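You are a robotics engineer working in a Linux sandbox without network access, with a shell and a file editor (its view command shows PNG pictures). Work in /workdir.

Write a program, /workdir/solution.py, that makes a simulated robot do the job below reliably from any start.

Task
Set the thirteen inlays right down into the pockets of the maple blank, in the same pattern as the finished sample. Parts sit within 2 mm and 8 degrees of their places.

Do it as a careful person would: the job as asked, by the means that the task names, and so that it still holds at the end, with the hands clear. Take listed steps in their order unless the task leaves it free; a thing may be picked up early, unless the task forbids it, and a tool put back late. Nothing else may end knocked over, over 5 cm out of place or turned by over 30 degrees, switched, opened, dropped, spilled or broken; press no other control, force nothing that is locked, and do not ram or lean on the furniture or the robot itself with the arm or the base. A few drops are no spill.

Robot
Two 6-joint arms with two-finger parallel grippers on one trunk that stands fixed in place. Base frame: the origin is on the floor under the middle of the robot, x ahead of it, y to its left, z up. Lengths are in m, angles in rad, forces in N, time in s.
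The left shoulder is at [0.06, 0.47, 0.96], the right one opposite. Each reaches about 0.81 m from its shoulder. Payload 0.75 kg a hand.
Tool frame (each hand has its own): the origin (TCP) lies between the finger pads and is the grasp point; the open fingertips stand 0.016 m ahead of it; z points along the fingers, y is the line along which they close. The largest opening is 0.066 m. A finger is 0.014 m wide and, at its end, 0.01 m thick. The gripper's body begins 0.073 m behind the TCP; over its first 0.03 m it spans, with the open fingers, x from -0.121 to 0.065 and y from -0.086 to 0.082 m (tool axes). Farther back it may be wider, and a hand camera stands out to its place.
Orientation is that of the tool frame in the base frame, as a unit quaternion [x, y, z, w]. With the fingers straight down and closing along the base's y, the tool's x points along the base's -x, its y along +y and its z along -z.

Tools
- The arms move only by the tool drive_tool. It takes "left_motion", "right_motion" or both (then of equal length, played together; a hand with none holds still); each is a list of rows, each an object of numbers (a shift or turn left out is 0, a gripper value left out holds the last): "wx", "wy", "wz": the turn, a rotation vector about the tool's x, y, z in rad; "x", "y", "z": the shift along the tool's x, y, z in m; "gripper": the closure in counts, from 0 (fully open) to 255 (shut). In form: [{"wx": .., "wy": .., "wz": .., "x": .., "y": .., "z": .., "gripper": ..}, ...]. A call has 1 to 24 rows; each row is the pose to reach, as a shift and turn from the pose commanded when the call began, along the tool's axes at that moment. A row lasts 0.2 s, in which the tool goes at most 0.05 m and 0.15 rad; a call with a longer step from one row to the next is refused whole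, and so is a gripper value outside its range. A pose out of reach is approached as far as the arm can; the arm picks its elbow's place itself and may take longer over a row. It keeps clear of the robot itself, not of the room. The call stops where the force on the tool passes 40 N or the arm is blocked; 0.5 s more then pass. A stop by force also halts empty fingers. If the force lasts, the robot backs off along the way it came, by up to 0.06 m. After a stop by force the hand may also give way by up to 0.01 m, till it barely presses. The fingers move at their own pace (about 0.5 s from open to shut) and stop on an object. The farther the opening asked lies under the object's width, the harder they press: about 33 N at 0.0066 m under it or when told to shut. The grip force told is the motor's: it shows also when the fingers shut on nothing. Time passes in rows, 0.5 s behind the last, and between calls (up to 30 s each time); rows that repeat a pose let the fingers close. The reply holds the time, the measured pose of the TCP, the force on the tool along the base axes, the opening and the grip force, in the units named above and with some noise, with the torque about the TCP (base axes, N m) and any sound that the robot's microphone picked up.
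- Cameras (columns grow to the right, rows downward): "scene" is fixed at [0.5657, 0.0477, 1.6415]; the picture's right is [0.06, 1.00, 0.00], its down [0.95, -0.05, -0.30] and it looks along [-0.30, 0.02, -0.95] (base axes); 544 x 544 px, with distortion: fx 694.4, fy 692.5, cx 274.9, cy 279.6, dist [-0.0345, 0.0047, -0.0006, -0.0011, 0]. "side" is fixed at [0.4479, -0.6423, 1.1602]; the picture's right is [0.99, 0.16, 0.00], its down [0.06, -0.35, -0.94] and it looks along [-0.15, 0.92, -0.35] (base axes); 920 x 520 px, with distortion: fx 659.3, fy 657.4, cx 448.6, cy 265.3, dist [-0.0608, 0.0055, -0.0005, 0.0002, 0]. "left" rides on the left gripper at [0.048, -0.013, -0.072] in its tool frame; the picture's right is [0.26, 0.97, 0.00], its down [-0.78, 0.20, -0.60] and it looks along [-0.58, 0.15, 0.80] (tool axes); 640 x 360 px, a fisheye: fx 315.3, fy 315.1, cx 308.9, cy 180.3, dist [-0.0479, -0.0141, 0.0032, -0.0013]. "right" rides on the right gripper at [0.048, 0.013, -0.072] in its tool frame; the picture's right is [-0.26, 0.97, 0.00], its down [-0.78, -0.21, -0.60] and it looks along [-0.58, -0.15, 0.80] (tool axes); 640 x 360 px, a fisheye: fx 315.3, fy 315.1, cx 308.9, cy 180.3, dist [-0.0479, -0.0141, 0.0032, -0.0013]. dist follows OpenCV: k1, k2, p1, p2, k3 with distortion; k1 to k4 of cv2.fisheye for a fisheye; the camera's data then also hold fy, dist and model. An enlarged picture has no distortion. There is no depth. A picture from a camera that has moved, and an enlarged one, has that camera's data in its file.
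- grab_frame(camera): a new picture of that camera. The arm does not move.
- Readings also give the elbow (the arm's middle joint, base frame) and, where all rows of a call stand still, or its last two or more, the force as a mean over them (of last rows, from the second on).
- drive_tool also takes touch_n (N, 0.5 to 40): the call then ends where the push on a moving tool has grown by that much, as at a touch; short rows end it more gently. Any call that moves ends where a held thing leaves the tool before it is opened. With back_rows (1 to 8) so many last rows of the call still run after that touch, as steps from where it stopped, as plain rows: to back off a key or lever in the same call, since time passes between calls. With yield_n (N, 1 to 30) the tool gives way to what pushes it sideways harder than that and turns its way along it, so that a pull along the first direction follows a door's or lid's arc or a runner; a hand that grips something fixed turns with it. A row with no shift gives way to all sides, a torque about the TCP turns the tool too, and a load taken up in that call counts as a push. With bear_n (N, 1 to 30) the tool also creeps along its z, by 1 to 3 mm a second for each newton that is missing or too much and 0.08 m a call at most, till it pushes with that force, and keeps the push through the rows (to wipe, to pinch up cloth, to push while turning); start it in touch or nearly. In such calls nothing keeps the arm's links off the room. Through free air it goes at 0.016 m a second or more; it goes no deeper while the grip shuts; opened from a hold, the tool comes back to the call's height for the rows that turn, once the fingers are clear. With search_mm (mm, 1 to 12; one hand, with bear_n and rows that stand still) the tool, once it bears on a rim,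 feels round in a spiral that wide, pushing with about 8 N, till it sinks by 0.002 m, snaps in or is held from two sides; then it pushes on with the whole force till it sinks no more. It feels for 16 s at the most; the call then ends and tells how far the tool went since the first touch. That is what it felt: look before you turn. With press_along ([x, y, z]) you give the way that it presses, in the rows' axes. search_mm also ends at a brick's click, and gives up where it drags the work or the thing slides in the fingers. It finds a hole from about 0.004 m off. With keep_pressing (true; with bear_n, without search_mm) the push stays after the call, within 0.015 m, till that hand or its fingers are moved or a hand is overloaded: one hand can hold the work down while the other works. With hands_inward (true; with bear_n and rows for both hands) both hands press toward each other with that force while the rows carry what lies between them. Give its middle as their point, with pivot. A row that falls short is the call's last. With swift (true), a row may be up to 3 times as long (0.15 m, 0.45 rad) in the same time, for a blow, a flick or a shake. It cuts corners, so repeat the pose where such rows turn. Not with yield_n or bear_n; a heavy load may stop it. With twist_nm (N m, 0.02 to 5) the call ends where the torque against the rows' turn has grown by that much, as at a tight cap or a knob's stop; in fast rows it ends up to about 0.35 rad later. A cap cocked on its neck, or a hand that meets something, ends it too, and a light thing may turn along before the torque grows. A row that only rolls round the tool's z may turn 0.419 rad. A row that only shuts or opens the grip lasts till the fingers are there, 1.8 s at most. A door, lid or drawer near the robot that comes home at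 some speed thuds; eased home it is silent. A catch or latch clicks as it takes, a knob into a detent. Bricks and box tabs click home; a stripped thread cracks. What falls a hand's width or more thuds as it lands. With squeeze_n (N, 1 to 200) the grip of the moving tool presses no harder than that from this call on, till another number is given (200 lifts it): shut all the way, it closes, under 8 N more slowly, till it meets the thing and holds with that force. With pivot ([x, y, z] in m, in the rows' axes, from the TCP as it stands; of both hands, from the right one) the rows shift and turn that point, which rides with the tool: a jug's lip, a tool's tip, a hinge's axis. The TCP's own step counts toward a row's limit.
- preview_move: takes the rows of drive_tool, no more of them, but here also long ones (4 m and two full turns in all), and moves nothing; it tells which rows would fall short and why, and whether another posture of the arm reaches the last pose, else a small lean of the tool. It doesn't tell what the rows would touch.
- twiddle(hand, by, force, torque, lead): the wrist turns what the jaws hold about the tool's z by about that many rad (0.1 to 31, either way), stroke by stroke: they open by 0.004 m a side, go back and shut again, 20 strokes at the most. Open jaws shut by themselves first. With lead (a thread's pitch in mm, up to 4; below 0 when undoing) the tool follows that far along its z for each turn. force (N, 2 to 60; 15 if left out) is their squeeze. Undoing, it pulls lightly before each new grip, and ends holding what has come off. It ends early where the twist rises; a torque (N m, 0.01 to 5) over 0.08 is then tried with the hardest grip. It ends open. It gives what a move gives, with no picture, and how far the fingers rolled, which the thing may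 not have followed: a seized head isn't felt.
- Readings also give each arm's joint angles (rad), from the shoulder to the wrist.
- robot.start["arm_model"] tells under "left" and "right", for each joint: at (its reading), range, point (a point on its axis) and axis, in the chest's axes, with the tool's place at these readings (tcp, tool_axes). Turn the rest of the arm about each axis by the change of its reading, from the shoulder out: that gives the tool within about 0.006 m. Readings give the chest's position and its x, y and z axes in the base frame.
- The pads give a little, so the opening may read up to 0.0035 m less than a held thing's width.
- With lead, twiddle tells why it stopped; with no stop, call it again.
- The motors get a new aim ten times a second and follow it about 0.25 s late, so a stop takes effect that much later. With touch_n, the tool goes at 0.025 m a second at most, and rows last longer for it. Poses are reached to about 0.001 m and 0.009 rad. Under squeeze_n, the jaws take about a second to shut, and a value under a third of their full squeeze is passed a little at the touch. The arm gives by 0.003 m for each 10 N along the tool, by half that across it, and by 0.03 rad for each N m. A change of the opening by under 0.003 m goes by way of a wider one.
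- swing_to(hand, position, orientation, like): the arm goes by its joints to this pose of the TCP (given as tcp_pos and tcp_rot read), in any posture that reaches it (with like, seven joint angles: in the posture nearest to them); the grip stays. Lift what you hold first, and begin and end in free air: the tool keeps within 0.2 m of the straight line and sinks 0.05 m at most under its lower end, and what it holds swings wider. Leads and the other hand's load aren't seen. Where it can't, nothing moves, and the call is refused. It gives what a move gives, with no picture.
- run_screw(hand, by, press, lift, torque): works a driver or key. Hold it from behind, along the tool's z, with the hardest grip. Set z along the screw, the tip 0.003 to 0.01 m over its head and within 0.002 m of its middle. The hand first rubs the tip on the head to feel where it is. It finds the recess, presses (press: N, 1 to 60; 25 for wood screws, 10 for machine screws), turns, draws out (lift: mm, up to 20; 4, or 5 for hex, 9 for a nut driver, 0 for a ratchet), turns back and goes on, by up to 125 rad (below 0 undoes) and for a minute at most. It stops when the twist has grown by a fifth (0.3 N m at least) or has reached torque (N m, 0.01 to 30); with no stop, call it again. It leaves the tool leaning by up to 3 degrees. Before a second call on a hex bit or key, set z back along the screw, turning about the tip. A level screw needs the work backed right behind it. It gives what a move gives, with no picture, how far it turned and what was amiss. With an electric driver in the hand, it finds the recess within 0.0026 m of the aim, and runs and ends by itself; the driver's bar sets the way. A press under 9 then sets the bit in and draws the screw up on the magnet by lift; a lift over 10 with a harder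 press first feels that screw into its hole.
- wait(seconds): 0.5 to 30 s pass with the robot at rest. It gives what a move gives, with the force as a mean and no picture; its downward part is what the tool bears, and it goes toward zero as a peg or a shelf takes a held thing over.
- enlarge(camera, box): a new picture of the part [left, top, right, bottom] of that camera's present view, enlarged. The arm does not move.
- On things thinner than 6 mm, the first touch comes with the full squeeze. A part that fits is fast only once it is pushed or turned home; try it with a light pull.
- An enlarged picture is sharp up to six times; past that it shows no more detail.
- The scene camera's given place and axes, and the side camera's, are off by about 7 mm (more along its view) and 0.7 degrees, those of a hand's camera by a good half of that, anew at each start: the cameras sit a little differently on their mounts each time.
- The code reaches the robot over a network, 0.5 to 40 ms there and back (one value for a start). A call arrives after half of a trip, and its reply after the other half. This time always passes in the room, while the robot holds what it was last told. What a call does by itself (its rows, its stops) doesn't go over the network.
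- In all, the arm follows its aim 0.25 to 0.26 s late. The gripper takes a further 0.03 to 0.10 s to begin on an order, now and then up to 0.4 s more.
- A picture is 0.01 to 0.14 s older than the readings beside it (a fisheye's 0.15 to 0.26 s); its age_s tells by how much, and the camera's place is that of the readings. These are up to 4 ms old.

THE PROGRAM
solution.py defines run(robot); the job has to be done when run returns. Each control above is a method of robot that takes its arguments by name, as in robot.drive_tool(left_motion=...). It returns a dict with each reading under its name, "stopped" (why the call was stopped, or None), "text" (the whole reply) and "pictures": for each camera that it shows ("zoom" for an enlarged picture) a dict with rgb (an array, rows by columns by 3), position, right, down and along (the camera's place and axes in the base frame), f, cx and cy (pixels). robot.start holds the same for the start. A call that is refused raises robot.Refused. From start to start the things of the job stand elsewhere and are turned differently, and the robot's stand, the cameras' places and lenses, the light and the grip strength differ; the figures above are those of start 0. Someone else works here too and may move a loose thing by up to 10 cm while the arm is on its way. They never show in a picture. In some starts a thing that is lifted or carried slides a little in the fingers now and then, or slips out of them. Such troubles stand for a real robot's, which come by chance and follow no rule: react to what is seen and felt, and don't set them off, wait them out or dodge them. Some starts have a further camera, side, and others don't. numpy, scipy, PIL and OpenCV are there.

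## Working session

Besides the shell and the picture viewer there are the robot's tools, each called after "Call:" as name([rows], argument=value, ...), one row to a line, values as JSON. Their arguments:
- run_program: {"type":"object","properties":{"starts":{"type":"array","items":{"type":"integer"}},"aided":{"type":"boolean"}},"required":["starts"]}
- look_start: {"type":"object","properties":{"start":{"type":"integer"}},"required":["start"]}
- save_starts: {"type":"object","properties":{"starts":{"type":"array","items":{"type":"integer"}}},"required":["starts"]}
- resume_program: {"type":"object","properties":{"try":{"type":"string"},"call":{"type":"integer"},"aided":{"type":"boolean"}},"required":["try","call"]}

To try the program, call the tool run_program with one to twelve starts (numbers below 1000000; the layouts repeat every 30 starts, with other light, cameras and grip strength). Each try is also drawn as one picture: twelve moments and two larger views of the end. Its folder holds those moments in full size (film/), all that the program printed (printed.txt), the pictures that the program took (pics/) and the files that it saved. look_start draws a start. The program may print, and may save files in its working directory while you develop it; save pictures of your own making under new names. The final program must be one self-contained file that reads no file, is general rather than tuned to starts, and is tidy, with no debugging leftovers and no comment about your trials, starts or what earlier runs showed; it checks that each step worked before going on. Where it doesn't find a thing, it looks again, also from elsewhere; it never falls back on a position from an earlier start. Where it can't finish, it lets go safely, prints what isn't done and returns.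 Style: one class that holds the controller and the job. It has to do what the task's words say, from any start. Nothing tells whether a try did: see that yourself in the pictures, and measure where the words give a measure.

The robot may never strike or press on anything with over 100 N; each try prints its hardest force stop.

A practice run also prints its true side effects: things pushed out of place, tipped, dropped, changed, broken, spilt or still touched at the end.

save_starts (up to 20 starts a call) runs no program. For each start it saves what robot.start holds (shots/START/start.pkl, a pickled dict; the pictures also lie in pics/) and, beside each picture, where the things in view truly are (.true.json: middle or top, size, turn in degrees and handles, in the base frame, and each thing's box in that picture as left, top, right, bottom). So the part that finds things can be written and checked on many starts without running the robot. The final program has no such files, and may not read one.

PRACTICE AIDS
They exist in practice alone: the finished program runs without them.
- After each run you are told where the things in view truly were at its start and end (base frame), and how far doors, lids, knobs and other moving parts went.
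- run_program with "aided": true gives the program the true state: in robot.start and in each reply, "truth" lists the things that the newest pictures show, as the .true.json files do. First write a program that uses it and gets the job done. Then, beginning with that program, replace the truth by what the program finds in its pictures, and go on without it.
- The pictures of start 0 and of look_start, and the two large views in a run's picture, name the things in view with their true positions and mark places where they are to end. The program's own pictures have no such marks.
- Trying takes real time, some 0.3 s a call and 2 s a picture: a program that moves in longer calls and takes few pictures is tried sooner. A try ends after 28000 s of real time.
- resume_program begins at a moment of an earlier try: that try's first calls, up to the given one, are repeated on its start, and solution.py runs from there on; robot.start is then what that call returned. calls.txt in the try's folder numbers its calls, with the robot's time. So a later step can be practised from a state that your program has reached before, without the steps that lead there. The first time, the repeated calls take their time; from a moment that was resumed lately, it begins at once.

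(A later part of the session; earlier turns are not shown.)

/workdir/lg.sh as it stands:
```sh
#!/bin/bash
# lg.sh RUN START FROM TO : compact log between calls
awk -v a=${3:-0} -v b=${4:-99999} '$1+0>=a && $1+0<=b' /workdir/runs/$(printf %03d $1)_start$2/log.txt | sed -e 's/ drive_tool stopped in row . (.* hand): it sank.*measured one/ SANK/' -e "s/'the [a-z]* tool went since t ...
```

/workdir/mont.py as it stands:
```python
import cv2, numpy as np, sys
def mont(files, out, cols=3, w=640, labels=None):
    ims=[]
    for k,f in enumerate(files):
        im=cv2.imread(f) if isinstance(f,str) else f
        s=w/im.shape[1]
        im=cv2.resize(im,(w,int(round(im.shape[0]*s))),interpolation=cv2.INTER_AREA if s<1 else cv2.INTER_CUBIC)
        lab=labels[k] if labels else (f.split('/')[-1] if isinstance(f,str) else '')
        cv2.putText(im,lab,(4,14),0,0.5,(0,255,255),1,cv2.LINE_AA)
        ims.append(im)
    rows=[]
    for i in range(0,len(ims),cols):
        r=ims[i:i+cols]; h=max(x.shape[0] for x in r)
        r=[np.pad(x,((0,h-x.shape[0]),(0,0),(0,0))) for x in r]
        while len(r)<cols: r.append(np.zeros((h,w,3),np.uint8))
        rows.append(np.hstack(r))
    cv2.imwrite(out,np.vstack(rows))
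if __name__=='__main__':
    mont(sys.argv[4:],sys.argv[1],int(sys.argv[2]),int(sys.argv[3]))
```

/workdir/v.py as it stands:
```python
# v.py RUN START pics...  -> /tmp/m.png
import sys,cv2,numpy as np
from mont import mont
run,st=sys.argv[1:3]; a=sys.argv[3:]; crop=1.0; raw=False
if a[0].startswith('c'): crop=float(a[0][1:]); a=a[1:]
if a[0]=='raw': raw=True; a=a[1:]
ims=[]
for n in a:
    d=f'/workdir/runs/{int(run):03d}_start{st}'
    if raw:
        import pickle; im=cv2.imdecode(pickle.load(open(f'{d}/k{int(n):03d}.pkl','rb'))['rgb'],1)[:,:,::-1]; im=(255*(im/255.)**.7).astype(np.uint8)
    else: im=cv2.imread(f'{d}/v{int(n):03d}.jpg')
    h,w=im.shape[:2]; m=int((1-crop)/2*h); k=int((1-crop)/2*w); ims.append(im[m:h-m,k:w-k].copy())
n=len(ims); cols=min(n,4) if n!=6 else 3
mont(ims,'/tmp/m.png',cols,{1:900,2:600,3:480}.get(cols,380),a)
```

View /tmp/m1.png

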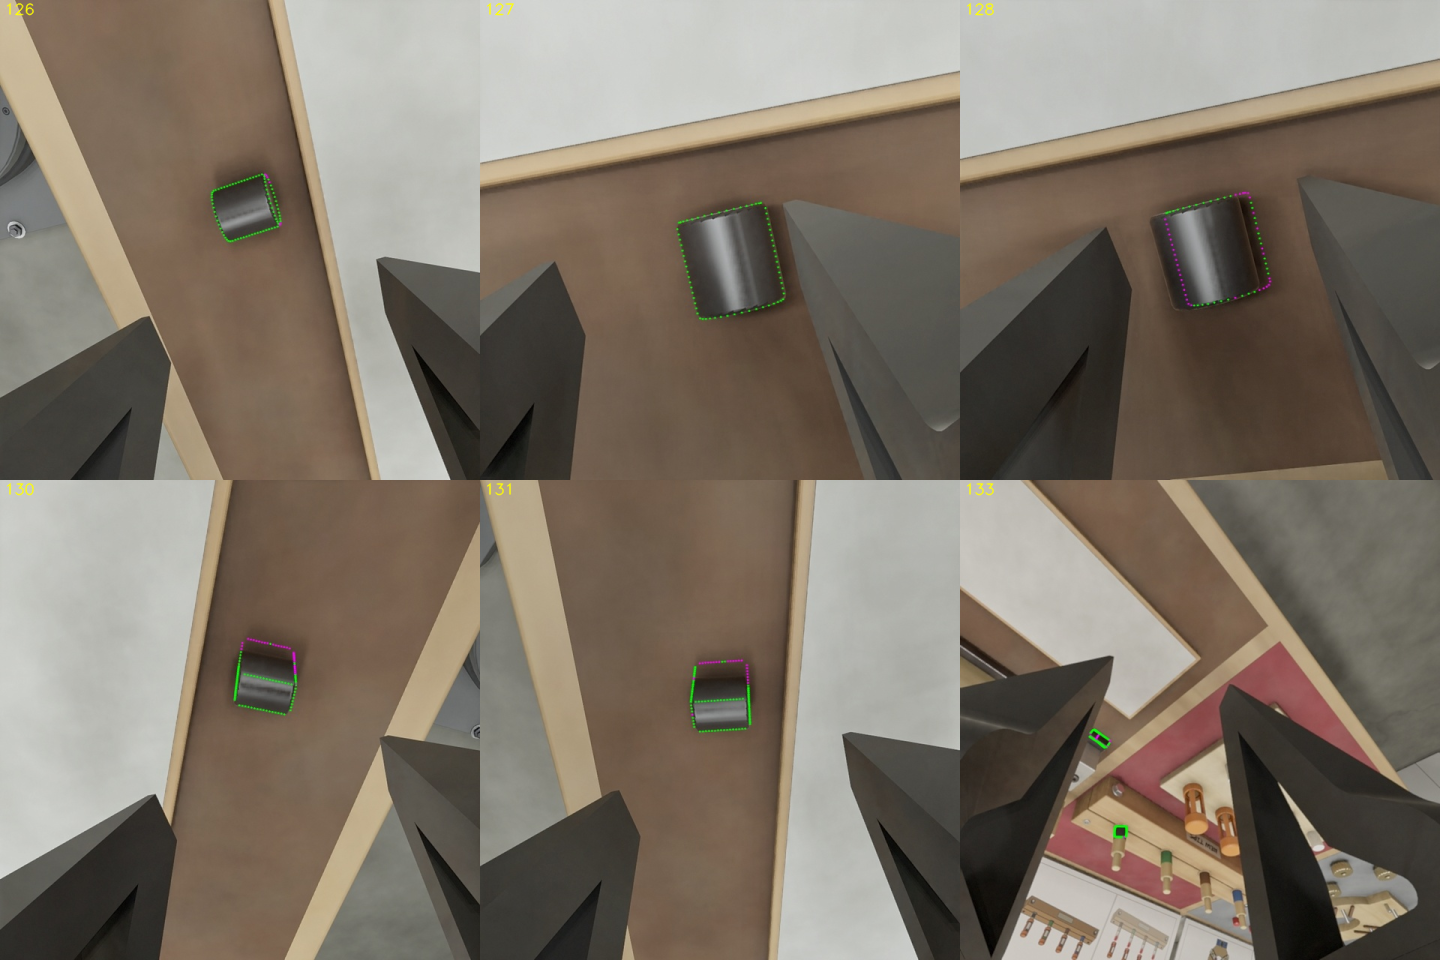

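```bash
cd /workdir; python3 v.py 21 154 116 117 118 137 138 140 141 119; cp /tmp/m.png /tmp/m1.png;  python3 v.py 21 174 118 119 120 123 124 125 127 129; ./lg.sh 21 177 345 375 | grep -v -E "blank pic|HOME" | cut -c1-150| head -50
```

```text
 347 766 plan 12 red arrow (478.5 82.1 746.9) t90 y175 s0.90 cost 6.7 left w26 slant 6>56 roll 0 rest (470.2 -0.5 755.7) t28
 352 781 found pic 114 red arrow (480.2 82.7 746.9) t90 y-123 s0.92
 352 781 plan 12 red arrow (480.2 82.7 746.9) t90 y-123 s0.92 cost 6.5 left w26 slant 6>56 roll -0 rest (470.2 -0.5 755.7) t28
 354 790 track pic 115 s0.87 c1.00 n103 [0.2 -0.6 -0.1 |0.1 0.0 -0.2] z 746.8
 358 795 track pic 116 s0.87 c1.00 n103 [-0.1 -0.4 0.0 |0.1 -0.0 -0.1] z 746.9
 359 796 fingers 0.0 -> 21.8 hand (480.7 83.2 747.7)
 360 798 fingers 40.0 -> 39.7 hand (486.1 83.1 756.9)
 360 798 MISHAP the fingers did not close on the red arrow as they should
 369 804 overview pic 117 cast [0.0065 0.0083]
 369 804 found pic 117 red arrow (479.3 81.3 746.9) t90 y-6 s0.88
 369 804 survey 1 lacking set()
 369 804 plan 12 red arrow (479.3 81.3 746.9) t90 y-6 s0.88 cost 6.4 left w26 slant 12>50 roll 0 rest (470.2 -0.5 755.7) t28
 372 820 found pic 118 red arrow (480.9 81.2 746.9) t90 y-132 s0.91
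 372 820 plan 12 red arrow (480.9 81.2 746.9) t90 y-132 s0.91 cost 6.2 left w26 slant 12>50 roll -0 rest (470.2 -0.5 755.7) t28
 374 830 track pic 119 s0.88 c1.00 n102 [0.1 0.3 0.0 |0.1 -0.0 -0.3] z 747.0
```

View /tmp/m1.png

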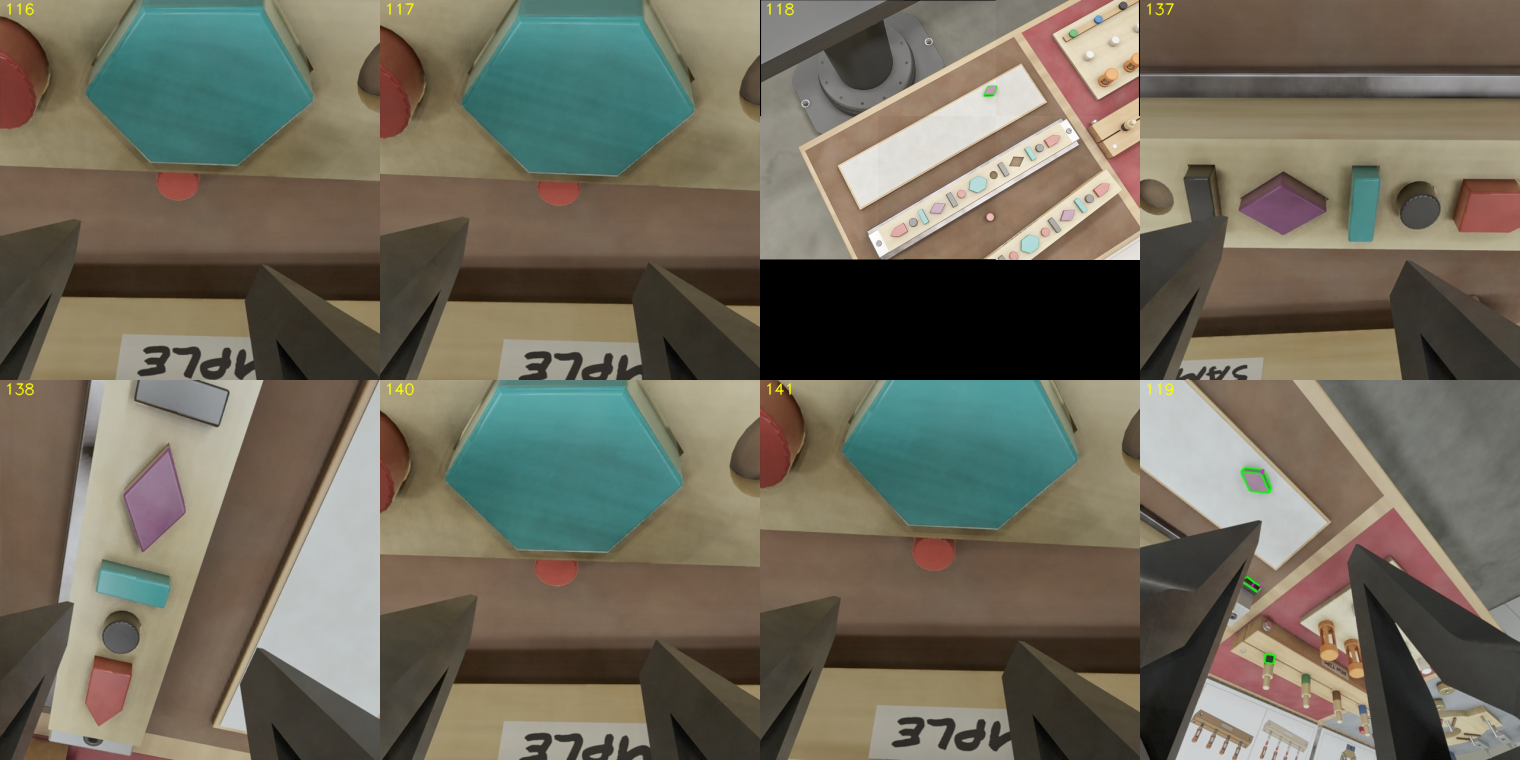

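View /tmp/m.png

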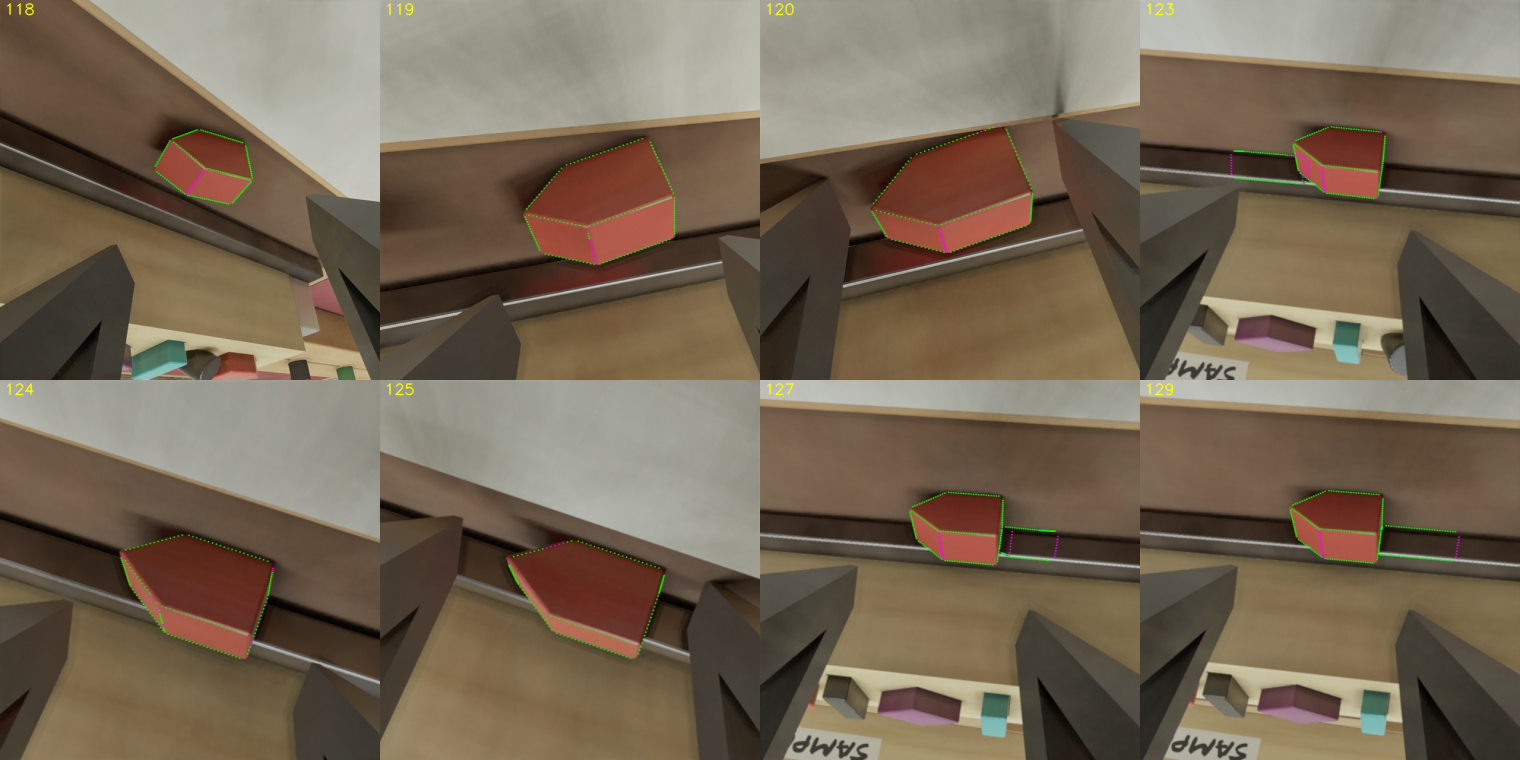

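```bash
cd /workdir && wc -l src/*.py && cat src/a_geom.py src/b_things.py
```

```text
   195 src/a_geom.py
    29 src/b_things.py
   410 src/c_vision.py
   111 src/d_arm.py
   183 src/e_plan.py
  1022 src/m_job.py
  1950 total
"""Sets thirteen inlays into the pockets of the maple blank, in the pattern of the sample.

Lengths are in metres and angles in radians; a pose is a 4 x 4 matrix. The hand frame is the tool
frame moved forward to the fingertips. The blank's frame lies in the middle of its top face, with y
along the row of pockets. An inlay's frame lies in its middle, with the axes it has when it is set.
"""
import itertools
from types import SimpleNamespace as Record

import cv2
import numpy as np
from scipy import ndimage
from scipy.spatial.transform import Rotation

cv2.setNumThreads(1)

MM = 0.001
DEG = np.pi / 180
UP = np.array([0.0, 0.0, 1.0])


# ---------------------------------------------------------------- poses

def unit(v):
    v = np.asarray(v, float)
    return v / np.maximum(np.linalg.norm(v, axis=-1, keepdims=True), 1e-12)


def pose(rotation=np.eye(3), place=(0, 0, 0)):
    out = np.eye(4)
    out[:3, :3], out[:3, 3] = rotation, place
    return out


def shift(*place):
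    return pose(place=np.hstack(place))


def turn(vector):
    return pose(cv2.Rodrigues(np.asarray(vector, float))[0])


def about(axis, angle):
    return turn(np.eye(3)['xyz'.index(axis)] * angle)


def inverse(a):
    return pose(a[:3, :3].T, -a[:3, :3].T @ a[:3, 3])


def carry(a, points):
    return np.asarray(points) @ a[:3, :3].T + a[:3, 3]


def twist(a):
    """The shift and the rotation vector of a pose, as six numbers."""
    return np.r_[a[:3, 3], Rotation.from_matrix(a[:3, :3]).as_rotvec()]


def untwist(six):
    return shift(six[:3]) @ turn(six[3:])


def gap(a, b):
    """Shift and turn, along the base axes, that take pose a to pose b."""
    return np.r_[b[:3, 3] - a[:3, 3], Rotation.from_matrix(b[:3, :3] @ a[:3, :3].T).as_rotvec()]


def moved(a, six):
    """Pose a, shifted and turned about its own origin along the base axes."""
    return pose(turn(six[3:])[:3, :3] @ a[:3, :3], a[:3, 3] + six[:3])


def scatter(shift_sd, turn_sd):
    """The variance of a pose that is known this well."""
    return np.diag(np.r_[np.ones(3) * shift_sd, np.ones(3) * turn_sd] ** 2)


def spread(shift_sd, turn_sd):
    """The information on a pose that is known this well."""
    return np.linalg.inv(scatter(shift_sd, turn_sd))


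# ---------------------------------------------------------------- solids

def ring(radius, count=36):
    angles = np.arange(count) * 2 * np.pi / count
    return radius * np.c_[np.cos(angles), np.sin(angles)]


def side_normals(outline):
    along = unit(np.roll(outline, -1, 0) - outline)
    return np.c_[along[:, 1], -along[:, 0]]


def grown(outline, by):
    """A convex, counter-clockwise outline with each side moved outward."""
    after = side_normals(outline)
    before = np.roll(after, 1, 0)
    return outline + by * (before + after) / (1 + (before * after).sum(1))[:, None]


def beads(a, b, step):
    count = max(1, int(np.linalg.norm(b - a) / step))
    return a + (b - a) * ((np.arange(count) + 0.5) / count)[:, None]


def frustum(low, high, radius=0.0, step=0.7 * MM):
    """A convex solid between two matching polygons, its edges rounded, with points along its edges."""
    count, corners = len(low), np.vstack([low, high])
    after = np.roll(np.arange(count), -1)
    anchors = np.vstack([low, low[:1], high[:1]])
    normals = unit(np.vstack([np.cross(low[after] - low, high - low),
                              np.cross(low[1] - low[0], low[2] - low[1]),
                              np.cross(high[1] - high[0], high[2] - high[1])]))
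    normals *= np.sign(((anchors - corners.mean(0)) * normals).sum(1))[:, None]
    rows = []
    for i, k in enumerate(after):
        for a, b, faces in ((low[i], low[k], (i, count)), (high[i], high[k], (i, count + 1)),
                            (low[k], high[k], (i, k))):
            rows += [np.r_[point, unit(b - a), normals[faces[0]], normals[faces[1]]] for point in beads(a, b, step)]
    points, tangents, first, second = np.split(np.array(rows), 4, axis=1)
    return Record(corners=corners, normals=normals, levels=(anchors * normals).sum(1) + radius, radius=radius,
                  points=points, tangents=tangents, first=first, second=second)


def prism(outline, bottom, top, radius=0.0, step=0.7 * MM):
    core = grown(outline, -radius)
    ones = np.ones(len(core))
    return frustum(np.c_[core, ones * (bottom + radius)], np.c_[core, ones * (top - radius)], radius, step)


def rectangle(half_x, half_y):
    return np.array([[half_x, -half_y], [half_x, half_y], [-half_x, half_y], [-half_x, -half_y]])


def clearance(solid, at, points):
    """How far each point lies outside the solid (below zero: inside)."""
    return (carry(inverse(at), points) @ solid.normals.T - solid.levels).max(-1)


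def hidden(points, eye, bodies, margin=0.0):
    """Which points one of the bodies, pairs of a solid and its pose, hides from the eye."""
    out = np.zeros(len(points), bool)
    for solid, at in bodies:
        back = inverse(at)
        start = carry(back, eye) @ solid.normals.T - solid.levels - margin
        rate = carry(back, points) @ solid.normals.T - solid.levels - margin - start
        crossing = -start / np.where(np.abs(rate) < 1e-12, 1e-12, rate)
        enters = np.where(rate < 0, crossing, 0).max(1)
        leaves = np.where(rate >= 0, crossing, 1).min(1)
        out |= np.maximum(enters, 0) < np.minimum(leaves, 1)
    return out


def visible_edges(solid, eye, creases=True):
    """The edges that an eye, given in the solid's frame, sees: its outline and, less sharply, its creases."""
    view = unit(eye - solid.points)
    first, second = (solid.first * view).sum(1), (solid.second * view).sum(1)
    rim = first * second < 0
    sharp = (solid.first * solid.second).sum(1) < 0.9
    keep = rim | (creases & sharp & (first > 0.1) & (second > 0.1))
    middle = unit(solid.first + solid.second)
    across = unit(np.cross(solid.tangents, view))
    across *= np.sign((across * middle).sum(1))[:, None]
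    outward = np.where(rim[:, None], across, middle)
    return Record(points=(solid.points + outward * solid.radius)[keep], tangents=solid.tangents[keep],
                  outward=across[keep], brighter=np.zeros(keep.sum()), rim=rim[keep],
                  blur=np.where(rim, 0.05 * MM, 0.3 * MM)[keep])


def some(edges, keep):
    return Record(**{name: value[keep] for name, value in vars(edges).items()})


def placed(edges, at):
    turned = {name: getattr(edges, name) @ at[:3, :3].T for name in ('tangents', 'outward')}
    return Record(**{**vars(edges), **turned, 'points': carry(at, edges.points)})


def joined(parts):
    return Record(**{name: np.concatenate([getattr(part, name) for part in parts]) for name in vars(parts[0])})


def flat_edges(outline, brighter, blur, step=0.7 * MM):
    """The edges of an outline in the plane z = 0; brighter is 1 where the outside is the brighter side."""
    rows = [np.r_[point, 0, unit(b - a), 0, normal, 0]
            for a, b, normal in zip(outline, np.roll(outline, -1, 0), side_normals(outline))
            for point in beads(a, b, step)]
    points, tangents, outward = np.split(np.array(rows), 3, axis=1)
    ones = np.ones(len(points))
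    return Record(points=points, tangents=tangents, outward=outward, brighter=ones * brighter, rim=ones > 0,
                  blur=ones * blur)


# ---------------------------------------------------------------- the things of the job

TABLE, BOARD_HEIGHT, BLANK_HEIGHT, SAMPLE_HEIGHT = 0.740, 0.747, 0.788, 0.808
THICKNESS = 13 * MM
OUTLINES = {
    'dot': ring(6 * MM),
    'bar': rectangle(11 * MM, 4 * MM),
    'diamond': np.array([[9, 0], [0, 14], [-9, 0], [0, -14]]) * MM,
    'lozenge': np.array([[11, -7], [11, 7], [0, 16], [-11, 7], [-11, -7], [0, -16]]) * MM,
    'arrow': np.array([[7, -13], [7, 3], [0, 13], [-7, 3], [-7, -13]]) * MM,
}
SOLIDS = {shape: prism(outline, -THICKNESS / 2, THICKNESS / 2, 0.4 * MM) if shape == 'dot' else
          prism(grown(outline, -0.1 * MM), -THICKNESS / 2, THICKNESS / 2, 0.85 * MM) for shape, outline in OUTLINES.items()}
HALF_ROW = [('dot', 29), ('bar', 46), ('diamond', 71), ('bar', 96), ('dot', 113), ('arrow', 139)]
POCKETS = ([(shape, shift(0, -y * MM, 0) @ about('z', np.pi)) for shape, y in HALF_ROW[::-1]]
           + [('lozenge', pose())] + [(shape, shift(0, y * MM, 0)) for shape, y in HALF_ROW])
POCKET_PLAY = 0.3 * MM
POCKET_DEPTH = 5 * MM
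BLANK_TOP = rectangle(19 * MM, 165 * MM)
POCKET_EDGES = [placed(flat_edges(grown(OUTLINES[shape], POCKET_PLAY), 1, 0.03 * MM), at) for shape, at in POCKETS]
BLANK_EDGES = flat_edges(BLANK_TOP, 0, 0.1 * MM, 2 * MM)
BASE_EDGES = placed(flat_edges(rectangle(26.3 * MM, 186 * MM), 0, 0.4 * MM, 2 * MM), shift(0, 0, -38 * MM))
BLANK_EDGES.rim[:], BASE_EDGES.rim[:] = False, False
BLANK_BODY = prism(rectangle(19 * MM, 186 * MM), -38 * MM, 0, step=1.0)
SEATS = [at @ shift(0, 0, THICKNESS / 2 - POCKET_DEPTH) for _, at in POCKETS]
SAMPLE_BODY = prism(rectangle(24 * MM, 170 * MM), TABLE - SAMPLE_HEIGHT, 0, step=1.0)
BOARD_OUTLINE = rectangle(41 * MM, 180 * MM)
```

```bash
cd /workdir && cat src/c_vision.py
```

```text
# ---------------------------------------------------------------- pictures

def developed(rgb, f, centre, at):
    """A pinhole picture with its colours in Lab and their gradients.

    Its tones are red and blue over green, as logarithms; its light is the brightness as a share of white.
    """
    lab = cv2.GaussianBlur(cv2.cvtColor(rgb.astype(np.float32) / 255, cv2.COLOR_RGB2Lab), (0, 0), 0.8)
    soft = cv2.GaussianBlur(rgb.astype(np.float32), (0, 0), 1.0) + 10
    light = np.maximum.reduce(cv2.split(soft))
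    return Record(rgb=rgb, lab=lab, f=f, centre=centre, at=at, bodies=[], free=rgb.any(-1), cast=np.zeros(2),
                  tones=np.log(soft[..., ::2] / soft[..., 1:2]), light=light / np.percentile(light[::8, ::8], 97),
                  slope_x=cv2.Sobel(lab, -1, 1, 0, scale=0.125), slope_y=cv2.Sobel(lab, -1, 0, 1, scale=0.125))


def camera_pose(shot):
    return pose(Rotation.from_matrix(np.c_[shot['right'], shot['down'], shot['along']]).as_matrix(), shot['position'])


def as_picture(shot):
    return developed(shot['rgb'], shot['f'], np.array([shot['cx'], shot['cy']]) - 0.5, camera_pose(shot))


def stitched(shots):
    """One picture from several enlargements of the same view."""
    f = min(shot['f'] for shot in shots)
    corners = np.array([(np.array([(0, 0), shot['rgb'].shape[1::-1]]) - [shot['cx'], shot['cy']]) * f / shot['f']
                        for shot in shots])
    origin = corners[:, 0].min(0)
    size = np.ceil(corners[:, 1].max(0) - origin).astype(int)
    rgb = np.zeros((size[1], size[0], 3), np.uint8)
    for shot, corner in zip(shots, corners[:, 0]):
        scale = f / shot['f']
        warp = np.c_[np.eye(2) * scale, corner - origin + (scale - 1) / 2]
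        cv2.warpAffine(shot['rgb'], warp, size.tolist(), rgb, borderMode=cv2.BORDER_TRANSPARENT)
    return developed(rgb, f, -origin - 0.5, camera_pose(shots[0]))


def coarser(picture, f):
    scale = min(1.0, f / picture.f)
    rgb = cv2.resize(picture.rgb, None, fx=scale, fy=scale, interpolation=cv2.INTER_AREA)
    return developed(rgb, picture.f * scale, (picture.centre + 0.5) * scale - 0.5, picture.at)


def project(picture, seen):
    """Pixels of points that are given in the camera's frame."""
    return picture.f * seen[..., :2] / np.maximum(seen[..., 2:], 1e-4) + picture.centre


def pixels(picture, points):
    return project(picture, carry(inverse(picture.at), points))


def on_plane(picture, pixel, height):
    ray = np.concatenate([(pixel - picture.centre) / picture.f, np.ones_like(pixel[..., :1])], -1)
    ray = ray @ picture.at[:3, :3].T
    return picture.at[:3, 3] + ray * (height - picture.at[2, 3]) / ray[..., 2:]


def inside(picture, pixel, border=3):
    return ((pixel > border) & (pixel < np.array(picture.rgb.shape[1::-1]) - 1 - border)).all(-1)


def sample(image, pixel):
    grid = np.clip(pixel, -1e4, 1e4).astype(np.float32).reshape(len(pixel), -1, 2)
    values = cv2.remap(image, grid, None, cv2.INTER_LINEAR, borderMode=cv2.BORDER_REPLICATE)
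    return values.reshape(pixel.shape[:-1] + image.shape[2:])


def pixel_steps(picture, seen, directions):
    return picture.f * (directions[:, :2] - seen[:, :2] * directions[:, 2:] / seen[:, 2:]) / seen[:, 2:]


def edge_normals(picture, edges):
    """Unit normals in the picture, pointing outward, of edges given in the camera's frame."""
    along = unit(pixel_steps(picture, edges.points, edges.tangents))
    normals = np.c_[along[:, 1], -along[:, 0]]
    outward = (normals * pixel_steps(picture, edges.points, edges.outward)).sum(1)
    return normals * np.where(outward < 0, -1, 1)[:, None]


def edge_strength(picture, pixel, normals, brighter):
    """How clearly, from 0 to 1, and how steeply the colour changes along the normals at these pixels."""
    dx, dy = sample(picture.slope_x, pixel), sample(picture.slope_y, pixel)
    nx, ny = normals[:, None, :1], normals[:, None, 1:]
    across, along = dx * nx + dy * ny, dx * ny - dy * nx
    steep = np.linalg.norm(across, axis=-1) * (across[..., 0] * brighter[:, None] >= 0)
    net = np.maximum(steep - np.linalg.norm(along, axis=-1), 0) ** 2
    return net / (net + 1.0), steep


def fit_pose(picture, guess, edges_for, prior, reaches, centre=None):
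    """Fits a model's edges to a picture, starting from its guessed pose in the camera's frame.

    edges_for(pose) gives the visible edges in the model's frame. prior is the information on the pose round
    centre (or the guess), in the model's frame. Each of reaches is one round's search width. The result holds the
    pose, the information that the picture gave, and the share of the edge points that lie on an edge.
    """
    centre = guess if centre is None else centre
    fit = Record(at=guess, information=np.zeros((6, 6)), support=0.0, count=0, evidence=0.0)
    for reach in reaches:
        edges = edges_for(fit.at)
        edges = some(edges, inside(picture, project(picture, carry(fit.at, edges.points))))
        if len(edges.points) < 8:
            return Record(at=guess, information=np.zeros((6, 6)), support=0.0, count=0, evidence=0.0)
        seen = placed(edges, fit.at)
        start, normals = project(picture, seen.points), edge_normals(picture, seen)
        scale = picture.f / seen.points[:, 2]
        width = int(np.clip(reach * np.median(scale), 4, 70))
        offsets = np.arange(-width - 1, width + 2.0)
        places = start[:, None] + offsets[:, None] * normals[:, None]
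        clear, steep = edge_strength(picture, places, normals, edges.brighter)
        before, here, after = steep[:, :-2], steep[:, 1:-1], steep[:, 2:]
        peaks = clear[:, 1:-1] * ((here > before) & (here >= after))
        best = np.argsort(-peaks * here, axis=1)[:, :5]
        found = offsets[1:-1] + np.clip(0.5 * (after - before) / np.maximum(2 * here - before - after, 1e-6), -1, 1)
        found, peaks = np.take_along_axis(found, best, 1), np.take_along_axis(peaks, best, 1)
        noise = np.hypot(0.6, edges.blur * scale)
        lengths = np.linalg.norm(np.cross(seen.tangents, unit(seen.points)), axis=1)
        for slack in width * np.array([0.5, 0.35, 0.25, 0.17, 0.12, 0.08, 0.05]):
            points = carry(fit.at, edges.points)
            misses = found - ((project(picture, points) - start) * normals).sum(1)[:, None]
            sd = np.hypot(noise, slack)
            shares = peaks * np.exp(-0.5 * (misses / (1.5 * sd[:, None])) ** 2)
            total = shares.sum(1)
            miss = (shares * misses).sum(1) / (total + 1e-12)
            weight = lengths * total / (total + 0.25) / sd ** 2 / 4
            pull = np.c_[normals, -(normals * points[:, :2]).sum(1) / points[:, 2]] * picture.f / points[:, 2:]
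            pull = pull @ fit.at[:3, :3]
            rows = np.c_[pull, np.cross(edges.points, pull)]
            fit.information = rows.T @ (rows * weight[:, None])
            away = twist(inverse(centre) @ fit.at)
            fit.at = fit.at @ untwist(np.linalg.solve(fit.information + prior, rows.T @ (weight * miss) - prior @ away))
        fit.edges, fit.hits = edges, (peaks * np.exp(-0.5 * (misses / (2 * noise[:, None])) ** 2)).max(1)
        fit.misses = miss / scale
        fit.count = lengths[edges.rim].sum()
        fit.support = (fit.hits * lengths)[edges.rim].sum() / max(fit.count, 1)
        fit.evidence = ((fit.hits - np.where(edges.rim, 0.45, 0.3)) * lengths).sum()
    return fit


def slide(picture, guesses, edges_for, reach, grain=0.4 * MM):
    """The best of the guessed poses, in the camera's frame, each moved by up to reach across the view."""
    depth = max(guesses[0][2, 3], 0.05)
    coarse = coarser(picture, depth / grain)
    steps = np.arange(-np.ceil(reach * coarse.f / depth), reach * coarse.f / depth + 1)
    offsets = np.stack(np.meshgrid(steps, steps), -1).reshape(-1, 2)
    best_score, best = 0.0, guesses[0]
    for guess in guesses:
        edges = placed(edges_for(guess), guess)
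        edges = some(edges, inside(coarse, project(coarse, edges.points), 0))
        edges = some(edges, slice(None, None, 1 + len(edges.points) // 120))
        if len(edges.points) < 8:
            continue
        clear, _ = edge_strength(coarse, project(coarse, edges.points)[:, None] + offsets,
                                 edge_normals(coarse, edges), edges.brighter)
        scores = clear.mean(0) * (1 - 0.1 * (offsets ** 2).sum(1) / steps[0] ** 2)
        if scores.max() > best_score:
            best_score, best = scores.max(), shift(offsets[scores.argmax()] * depth / coarse.f, 0) @ guess
    return best


def plan_view(picture, image, frame, half, step):
    """The image as it would look straight down on the plane z = 0 of frame; rows run along x, columns along y."""
    x, y = (np.arange(-h, h + step / 2, step) for h in half)
    seen = inverse(picture.at) @ frame
    lens = np.array([[picture.f, 0, picture.centre[0]], [0, picture.f, picture.centre[1]], [0, 0, 1]])
    warp = lens @ seen[:3, [0, 1, 3]] @ np.array([[0, step, x[0]], [step, 0, y[0]], [0, 0, 1]])
    return cv2.warpPerspective(image, warp, (len(y), len(x)), flags=cv2.INTER_LINEAR | cv2.WARP_INVERSE_MAP)


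def blank_template(step):
    """Bright wood with dark pockets, as weights that sum to nothing."""
    fine = 0.25 * MM
    half = np.ceil(BLANK_TOP.max(0) / step) * step - 2 * step
    size = np.round((2 * half + step) / step).astype(int)
    image = np.ones(size * int(round(step / fine)), np.float32)
    for shape, at in POCKETS:
        outline = OUTLINES[shape] @ at[:2, :2].T + at[:2, 3]
        cv2.fillPoly(image, [np.round((outline + half + step / 2) / fine)[:, ::-1].astype(np.int32)], 0)
    image = cv2.resize(image, size[::-1].tolist(), interpolation=cv2.INTER_AREA)
    return image - image.mean()


def contrast(picture, size):
    """How much brighter each pixel is than its surroundings, clipped."""
    light = picture.lab[..., 0]
    out = np.clip((cv2.GaussianBlur(light, (0, 0), size / 8) - cv2.GaussianBlur(light, (0, 0), size)) / 12, -1, 1)
    return out * picture.free


def match_row(picture, image, frame, search, turns, step=2 * MM, template=blank_template(2 * MM)):
    """The best match for the row of pockets in the plane of frame, within search of it and for these turns."""
    half = (np.array(template.shape) - 1) / 2 * step + np.round(np.array(search) / step) * step
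    image, matches = image.astype(np.float32), []
    for turned in (frame @ about('z', angle) for angle in turns):
        scores = cv2.matchTemplate(plan_view(picture, image, turned, half, step), template, cv2.TM_CCORR)
        best = np.array(np.unravel_index(scores.argmax(), scores.shape)) - (np.array(scores.shape) - 1) / 2
        matches.append((scores.max() / np.abs(template).sum(), turned @ shift(best * step, 0)))
    return max(matches, key=lambda match: match[0])


def block(picture, bodies):
    """Notes bodies, pairs of a solid and its pose, that stand in the way of the view."""
    mask = picture.free.astype(np.uint8)
    for solid, at in bodies:
        hull = cv2.convexHull(np.clip(pixels(picture, carry(at, solid.corners)), -1e4, 1e4).astype(np.int32))
        cv2.fillConvexPoly(mask, hull, 0)
        cv2.polylines(mask, [hull], True, 0, 1 + int(picture.f * 0.015))
    picture.bodies, picture.free = picture.bodies + bodies, mask > 0


# ---------------------------------------------------------------- telling inlays in a picture

COLOURS = ('red', 'black', 'teal', 'purple')
HUES = {'red': (-4 * DEG, 19 * DEG), 'purple': (42 * DEG, 25 * DEG), 'teal': (180 * DEG, 30 * DEG)}  # middle, half width
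BLACK_BANDS = [(0, 0.85), (0, 0.72), (0, 0.5), (0, 0.33), (0.3, 0.85), (0.3, 0.72), (0.3, 0.55)]
COLOUR_BANDS = [(low, np.inf) for low in (0, 0.4, 0.52, 0.64, 0.76, 0.88)]
GREY, MAPLE, MAPLE_FROM_ABOVE = np.array([[0.02, -0.04], [0.075, -0.25], [0.05, -0.16]])
BARE_WOOD = np.array([(x, y, 0) for x in (-15, 15) for y in range(-150, 151, 10)]) * MM


def colour_cast(pictures, blank, maple):
    """How a camera shifts the tones, by its pictures of the blank's top face, whose true tones are given."""
    tones = [maple]
    for picture in pictures:
        spots = pixels(picture, carry(blank, BARE_WOOD))
        shown = inside(picture, spots) & (sample(picture.free.astype(np.float32), spots) > 0.9)
        tones += list(sample(picture.tones, spots)[shown])
    return np.median(tones, 0) - maple


def paint(picture, colour, dark=0.85):
    """From 0 to 1, how much each pixel has the colour, glare or not; black is grey and darker than that share."""
    warm, cool = cv2.split(picture.tones - np.float32(picture.cast + GREY))
    if colour == 'black':
        breadth = 0.14 + 2.5 * np.clip(0.3 - picture.light, 0, 0.12)
        margin = np.minimum(breadth - np.hypot(warm - 0.02, cool + 0.02), 0.5 * np.log(dark / picture.light))
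    else:
        hue, breadth = HUES[colour]
        along, across = warm * np.cos(hue) + cool * np.sin(hue), cool * np.cos(hue) - warm * np.sin(hue)
        margin = np.minimum(along - 0.08, along * np.tan(breadth) - np.abs(across))
    return np.clip(0.5 + margin / 0.05, 0, 1).astype(np.float32)


def blobs(picture, colour, grain):
    """The sharp outlines of the patches of a colour that are at least grain pixels thick and touch no border.

    They are sought at several levels of brightness, to part a thing from its shadow, its mirror image and the ground.
    """
    coloured, light, found = (paint(picture, colour) > 0.5) & picture.free, picture.light, []
    disc, speck = (cv2.getStructuringElement(cv2.MORPH_ELLIPSE, (int(size) | 1,) * 2) for size in (grain, grain / 3))
    sharp = cv2.dilate(np.linalg.norm(np.dstack([picture.slope_x, picture.slope_y]), axis=-1), speck) > 1
    for low, high in BLACK_BANDS if colour == 'black' else COLOUR_BANDS:
        mask = (coloured & (low < light) & (light < high)).astype(np.uint8)
        mask = cv2.morphologyEx(cv2.morphologyEx(mask, cv2.MORPH_CLOSE, speck), cv2.MORPH_OPEN, disc)
        outlines, tree = cv2.findContours(mask, cv2.RETR_CCOMP, cv2.CHAIN_APPROX_NONE)
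        for outline, links in zip(outlines, tree[0] if outlines else ()):
            x, y = outline[:, 0].T
            extent = (outline[:, 0] @ ring(1, 8).T).max(0)
            if (links[3] < 0 and inside(picture, outline, 0).all() and sharp[y, x].mean() > 0.6
                    and all(np.abs(extent - other).max() > grain / 3 for other, _ in found)):
                found.append((extent, outline[:, 0].astype(np.float32)))
    return [outline for _, outline in found]


def upper_corners(solid, turns):
    """Which corners belong to a face that looks upward; only those faces show their own colour."""
    on_face = solid.corners @ solid.normals.T > solid.levels - solid.radius - 1e-6
    upward = turns[..., 2, :] @ solid.normals.T
    return (upward >= np.minimum(0.55, upward.max(-1, keepdims=True))) @ on_face.T


def attitudes(shape):
    """The turns in which an inlay may lie: on one of its faces, or leaning on something."""
    solid, is_round = SOLIDS[shape], shape == 'dot'
    faces = [-UP] + [np.r_[normal, 0] for normal in side_normals(OUTLINES[shape])[:1 if is_round else None]]
    leans = [[np.sin(tilt) * np.cos(way), np.sin(tilt) * np.sin(way), -np.cos(tilt)]
             for tilt in np.arange(15, 80, 12) * DEG
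             for way in np.linspace(0, 2 * np.pi, 1 if is_round else int(24 * np.sin(tilt)), endpoint=False)]
    downs = np.array(faces + leans)
    tips = Rotation.from_rotvec(unit(np.cross(downs, -UP)) * np.arccos(-downs[:, 2:])).as_matrix()
    spins = Rotation.from_rotvec(np.arange(36)[:, None] * UP * np.pi / 18).as_matrix()
    turns = (spins @ tips[:, None]).reshape(-1, 3, 3)
    return Record(turns=turns, resting=np.repeat(np.arange(len(downs)) < len(faces), len(spins)),
                  corners=np.einsum('kij,cj->cki', turns, solid.corners), upper=upper_corners(solid, turns).T)


ATTITUDES = {shape: attitudes(shape) for shape in OUTLINES}
AROUND = unit([way for way in itertools.product((-1, 0, 1), repeat=3) if any(way)])


def propped(shape, turns, downhill):
    """Which attitudes are those of an inlay that has tipped over an edge in this direction, with a face on that edge."""
    if downhill is None or not downhill.any():
        return np.zeros(turns.shape[:-2], bool)
    forward, aside, upward = (way @ turns @ SOLIDS[shape].normals.T for way in (downhill, np.cross(UP, downhill), UP))
    return ((forward < -0.1) & (np.abs(aside) < 0.15) & (upward < -0.7)).any(-1)


def guesses_for(picture, outline, place, shape, downhill):
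    """Poses near place in which the inlay, or its upper faces, would have about this outline in the picture."""
    seen, ways, lying = carry(inverse(picture.at), place), ring(1, 20), ATTITUDES[shape]
    directions = ways @ pixel_steps(picture, np.tile(seen, (3, 1)), picture.at[:3, :3]).T
    lengths = np.linalg.norm(directions, axis=1)
    reaches = (((outline - project(picture, seen)) @ ways.T).max(0) + 0.5) / lengths - 0.4 * MM
    directions /= lengths[:, None]
    extents, guesses = lying.corners @ directions.T, []
    tipped_over = propped(shape, lying.turns, downhill) & ~lying.resting
    for extent in (extents.max(0), np.where(lying.upper[..., None], extents, -1).max(0)):
        shifts = (reaches - extent) @ np.linalg.pinv(directions, 1e-3).T
        misses = reaches - extent - shifts @ directions.T
        costs = np.sqrt(misses.var(1) + 0.4 * misses.mean(1) ** 2)
        for group, toll in ((lying.resting, 0), (tipped_over, 0), (~lying.resting & ~tipped_over, 0.15 * MM)):
            among, kept = np.flatnonzero(group), []
            for k in among[np.argsort(costs[among])[:60]]:
                form = (lying.corners[:, k] @ AROUND.T).max(0)
                if len(kept) < 3 and all(np.abs(form - other).max() > 2 * MM for other in kept):
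                    kept.append(form)
                    guesses.append(Record(shape=shape, at=pose(lying.turns[k], place + shifts[k]),
                                          resting=lying.resting[k], cost=costs[k] + toll * (1 if downhill is None else 4)))
    return guesses


def in_frame(matrix, rotation):
    """The information or variance of a pose, turned from the outer axes into the axes of that pose."""
    both = np.kron(np.eye(2), rotation)
    return both.T @ matrix @ both


def fit_inlay(picture, shape, guess, prior, tint, reach=0.0, bottom=-np.inf):
    """Fits an inlay whose pose in the base frame is known to within reach, by its edges above the height bottom."""
    solid, camera, bodies = SOLIDS[shape], picture.at, picture.bodies

    def edges_for(at):
        edges = visible_edges(solid, inverse(at)[:3, 3])
        points = carry(camera @ at, edges.points)
        return some(edges, ~hidden(points, camera[:3, 3], bodies) & (points[:, 2] > bottom))

    centre = inverse(camera) @ guess
    start = slide(picture, [centre], edges_for, reach) if reach else centre
    fit = fit_pose(picture, start, edges_for, prior, [2 * MM, 1 * MM, 0.5 * MM], centre)
    fit.pose, fit.coloured, fit.merit = camera @ fit.at, 0.0, -np.inf
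    if fit.count:
        upper = carry(fit.pose, solid.corners[upper_corners(solid, fit.pose[:3, :3])])
        upper = np.vstack([upper.mean(0) + share * (upper - upper.mean(0)) for share in (0.25, 0.5, 0.75)])
        upper = upper[~hidden(upper, camera[:3, 3], bodies)]
        beside = carry(fit.pose, (fit.edges.points + 1.2 * MM * fit.edges.outward)[fit.edges.rim])
        fit.coloured = sample(tint, pixels(picture, upper)).mean() if len(upper) else 0.5
        fit.merit = fit.evidence + fit.count * 0.5 * (fit.coloured - 1 - sample(tint, pixels(picture, beside)).mean())
    return fit


def along_view(picture, at):
    """The variance of a fitted pose along the line of sight, where only its apparent size tells."""
    ray = np.r_[unit(carry(inverse(at), picture.at[:3, 3])), 0, 0, 0]
    return np.outer(ray, ray) * (2.5 * MM) ** 2


def refit_inlay(picture, inlay, guess, variance, reach, bottom=-np.inf):
    """Fits an inlay again and weighs the fit against the guess; the variances are in the inlay's frame."""
    prior = np.linalg.inv(variance + 4 * along_view(picture, guess))
    fit = fit_inlay(picture, inlay.shape, guess, prior, paint(picture, inlay.colour), reach, bottom)
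    noise = (np.linalg.inv(fit.information + spread(0.05, 0.5)) + along_view(picture, fit.pose)
             + scatter(0.15 * MM, 1 * DEG))
    gain = variance @ np.linalg.inv(variance + noise)
    fit.pose, fit.variance = guess @ untwist(gain @ twist(inverse(guess) @ fit.pose)), variance - gain @ variance
    return fit


def silhouette(picture, inlay):
    return cv2.convexHull(pixels(picture, carry(inlay.pose, SOLIDS[inlay.shape].corners)).astype(np.float32))


def overlap(one, other):
    return cv2.intersectConvexConvex(one, other)[0] / min(cv2.contourArea(one), cv2.contourArea(other))


def find_inlays(picture, kinds, ground):
    """The inlays of these kinds, pairs of colour and shape, that a picture shows.

    ground(pixel) tells where the middle of an inlay seen at that pixel would be, or None for places to pass over,
    and in which direction the ground steps down there: zero where it is even, None where it may lean any way.
    """
    middle = on_plane(picture, np.array(picture.rgb.shape[1::-1]) / 2, TABLE)
    scale, found = picture.f / carry(inverse(picture.at), middle)[2], []
    for colour in sorted({colour for colour, _ in kinds}):
        tint = paint(picture, colour)
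        for outline in blobs(picture, colour, 3 * MM * scale):
            place, downhill = ground((outline.min(0) + outline.max(0)) / 2)
            if place is None:
                continue
            size = np.sqrt(cv2.contourArea(outline)) * carry(inverse(picture.at), place)[2] / picture.f
            guesses = [guess for kind, shape in kinds if kind == colour and 6.5 * MM < size < 40 * MM
                       for guess in guesses_for(picture, outline, place, shape, downhill)]
            guesses.sort(key=lambda guess: guess.cost)
            for guess in guesses[:12]:
                if guess.cost < min(2 * guesses[0].cost + 0.6 * MM, 2 * MM):
                    tilt = 0.3 * DEG if guess.resting else 10 * DEG
                    prior = spread([20 * MM, 20 * MM, 3 * MM], [tilt, tilt, 10 * DEG])
                    fit = fit_inlay(picture, guess.shape, guess.at, in_frame(prior, guess.at[:3, :3]), tint)
                    if guess.resting or propped(guess.shape, fit.pose[:3, :3], downhill):
                        fit.merit += (0.06 if downhill is None else 0.25) * fit.count
                    if fit.support > 0.5 and fit.coloured > 0.5:
                        found.append(Record(**vars(fit), colour=colour, shape=guess.shape, resting=guess.resting))
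    best = []
    for inlay in sorted(found, key=lambda inlay: -inlay.merit):
        if all(overlap(silhouette(picture, inlay), silhouette(picture, other)) < 0.4 for other in best):
            best.append(inlay)
    return best
```

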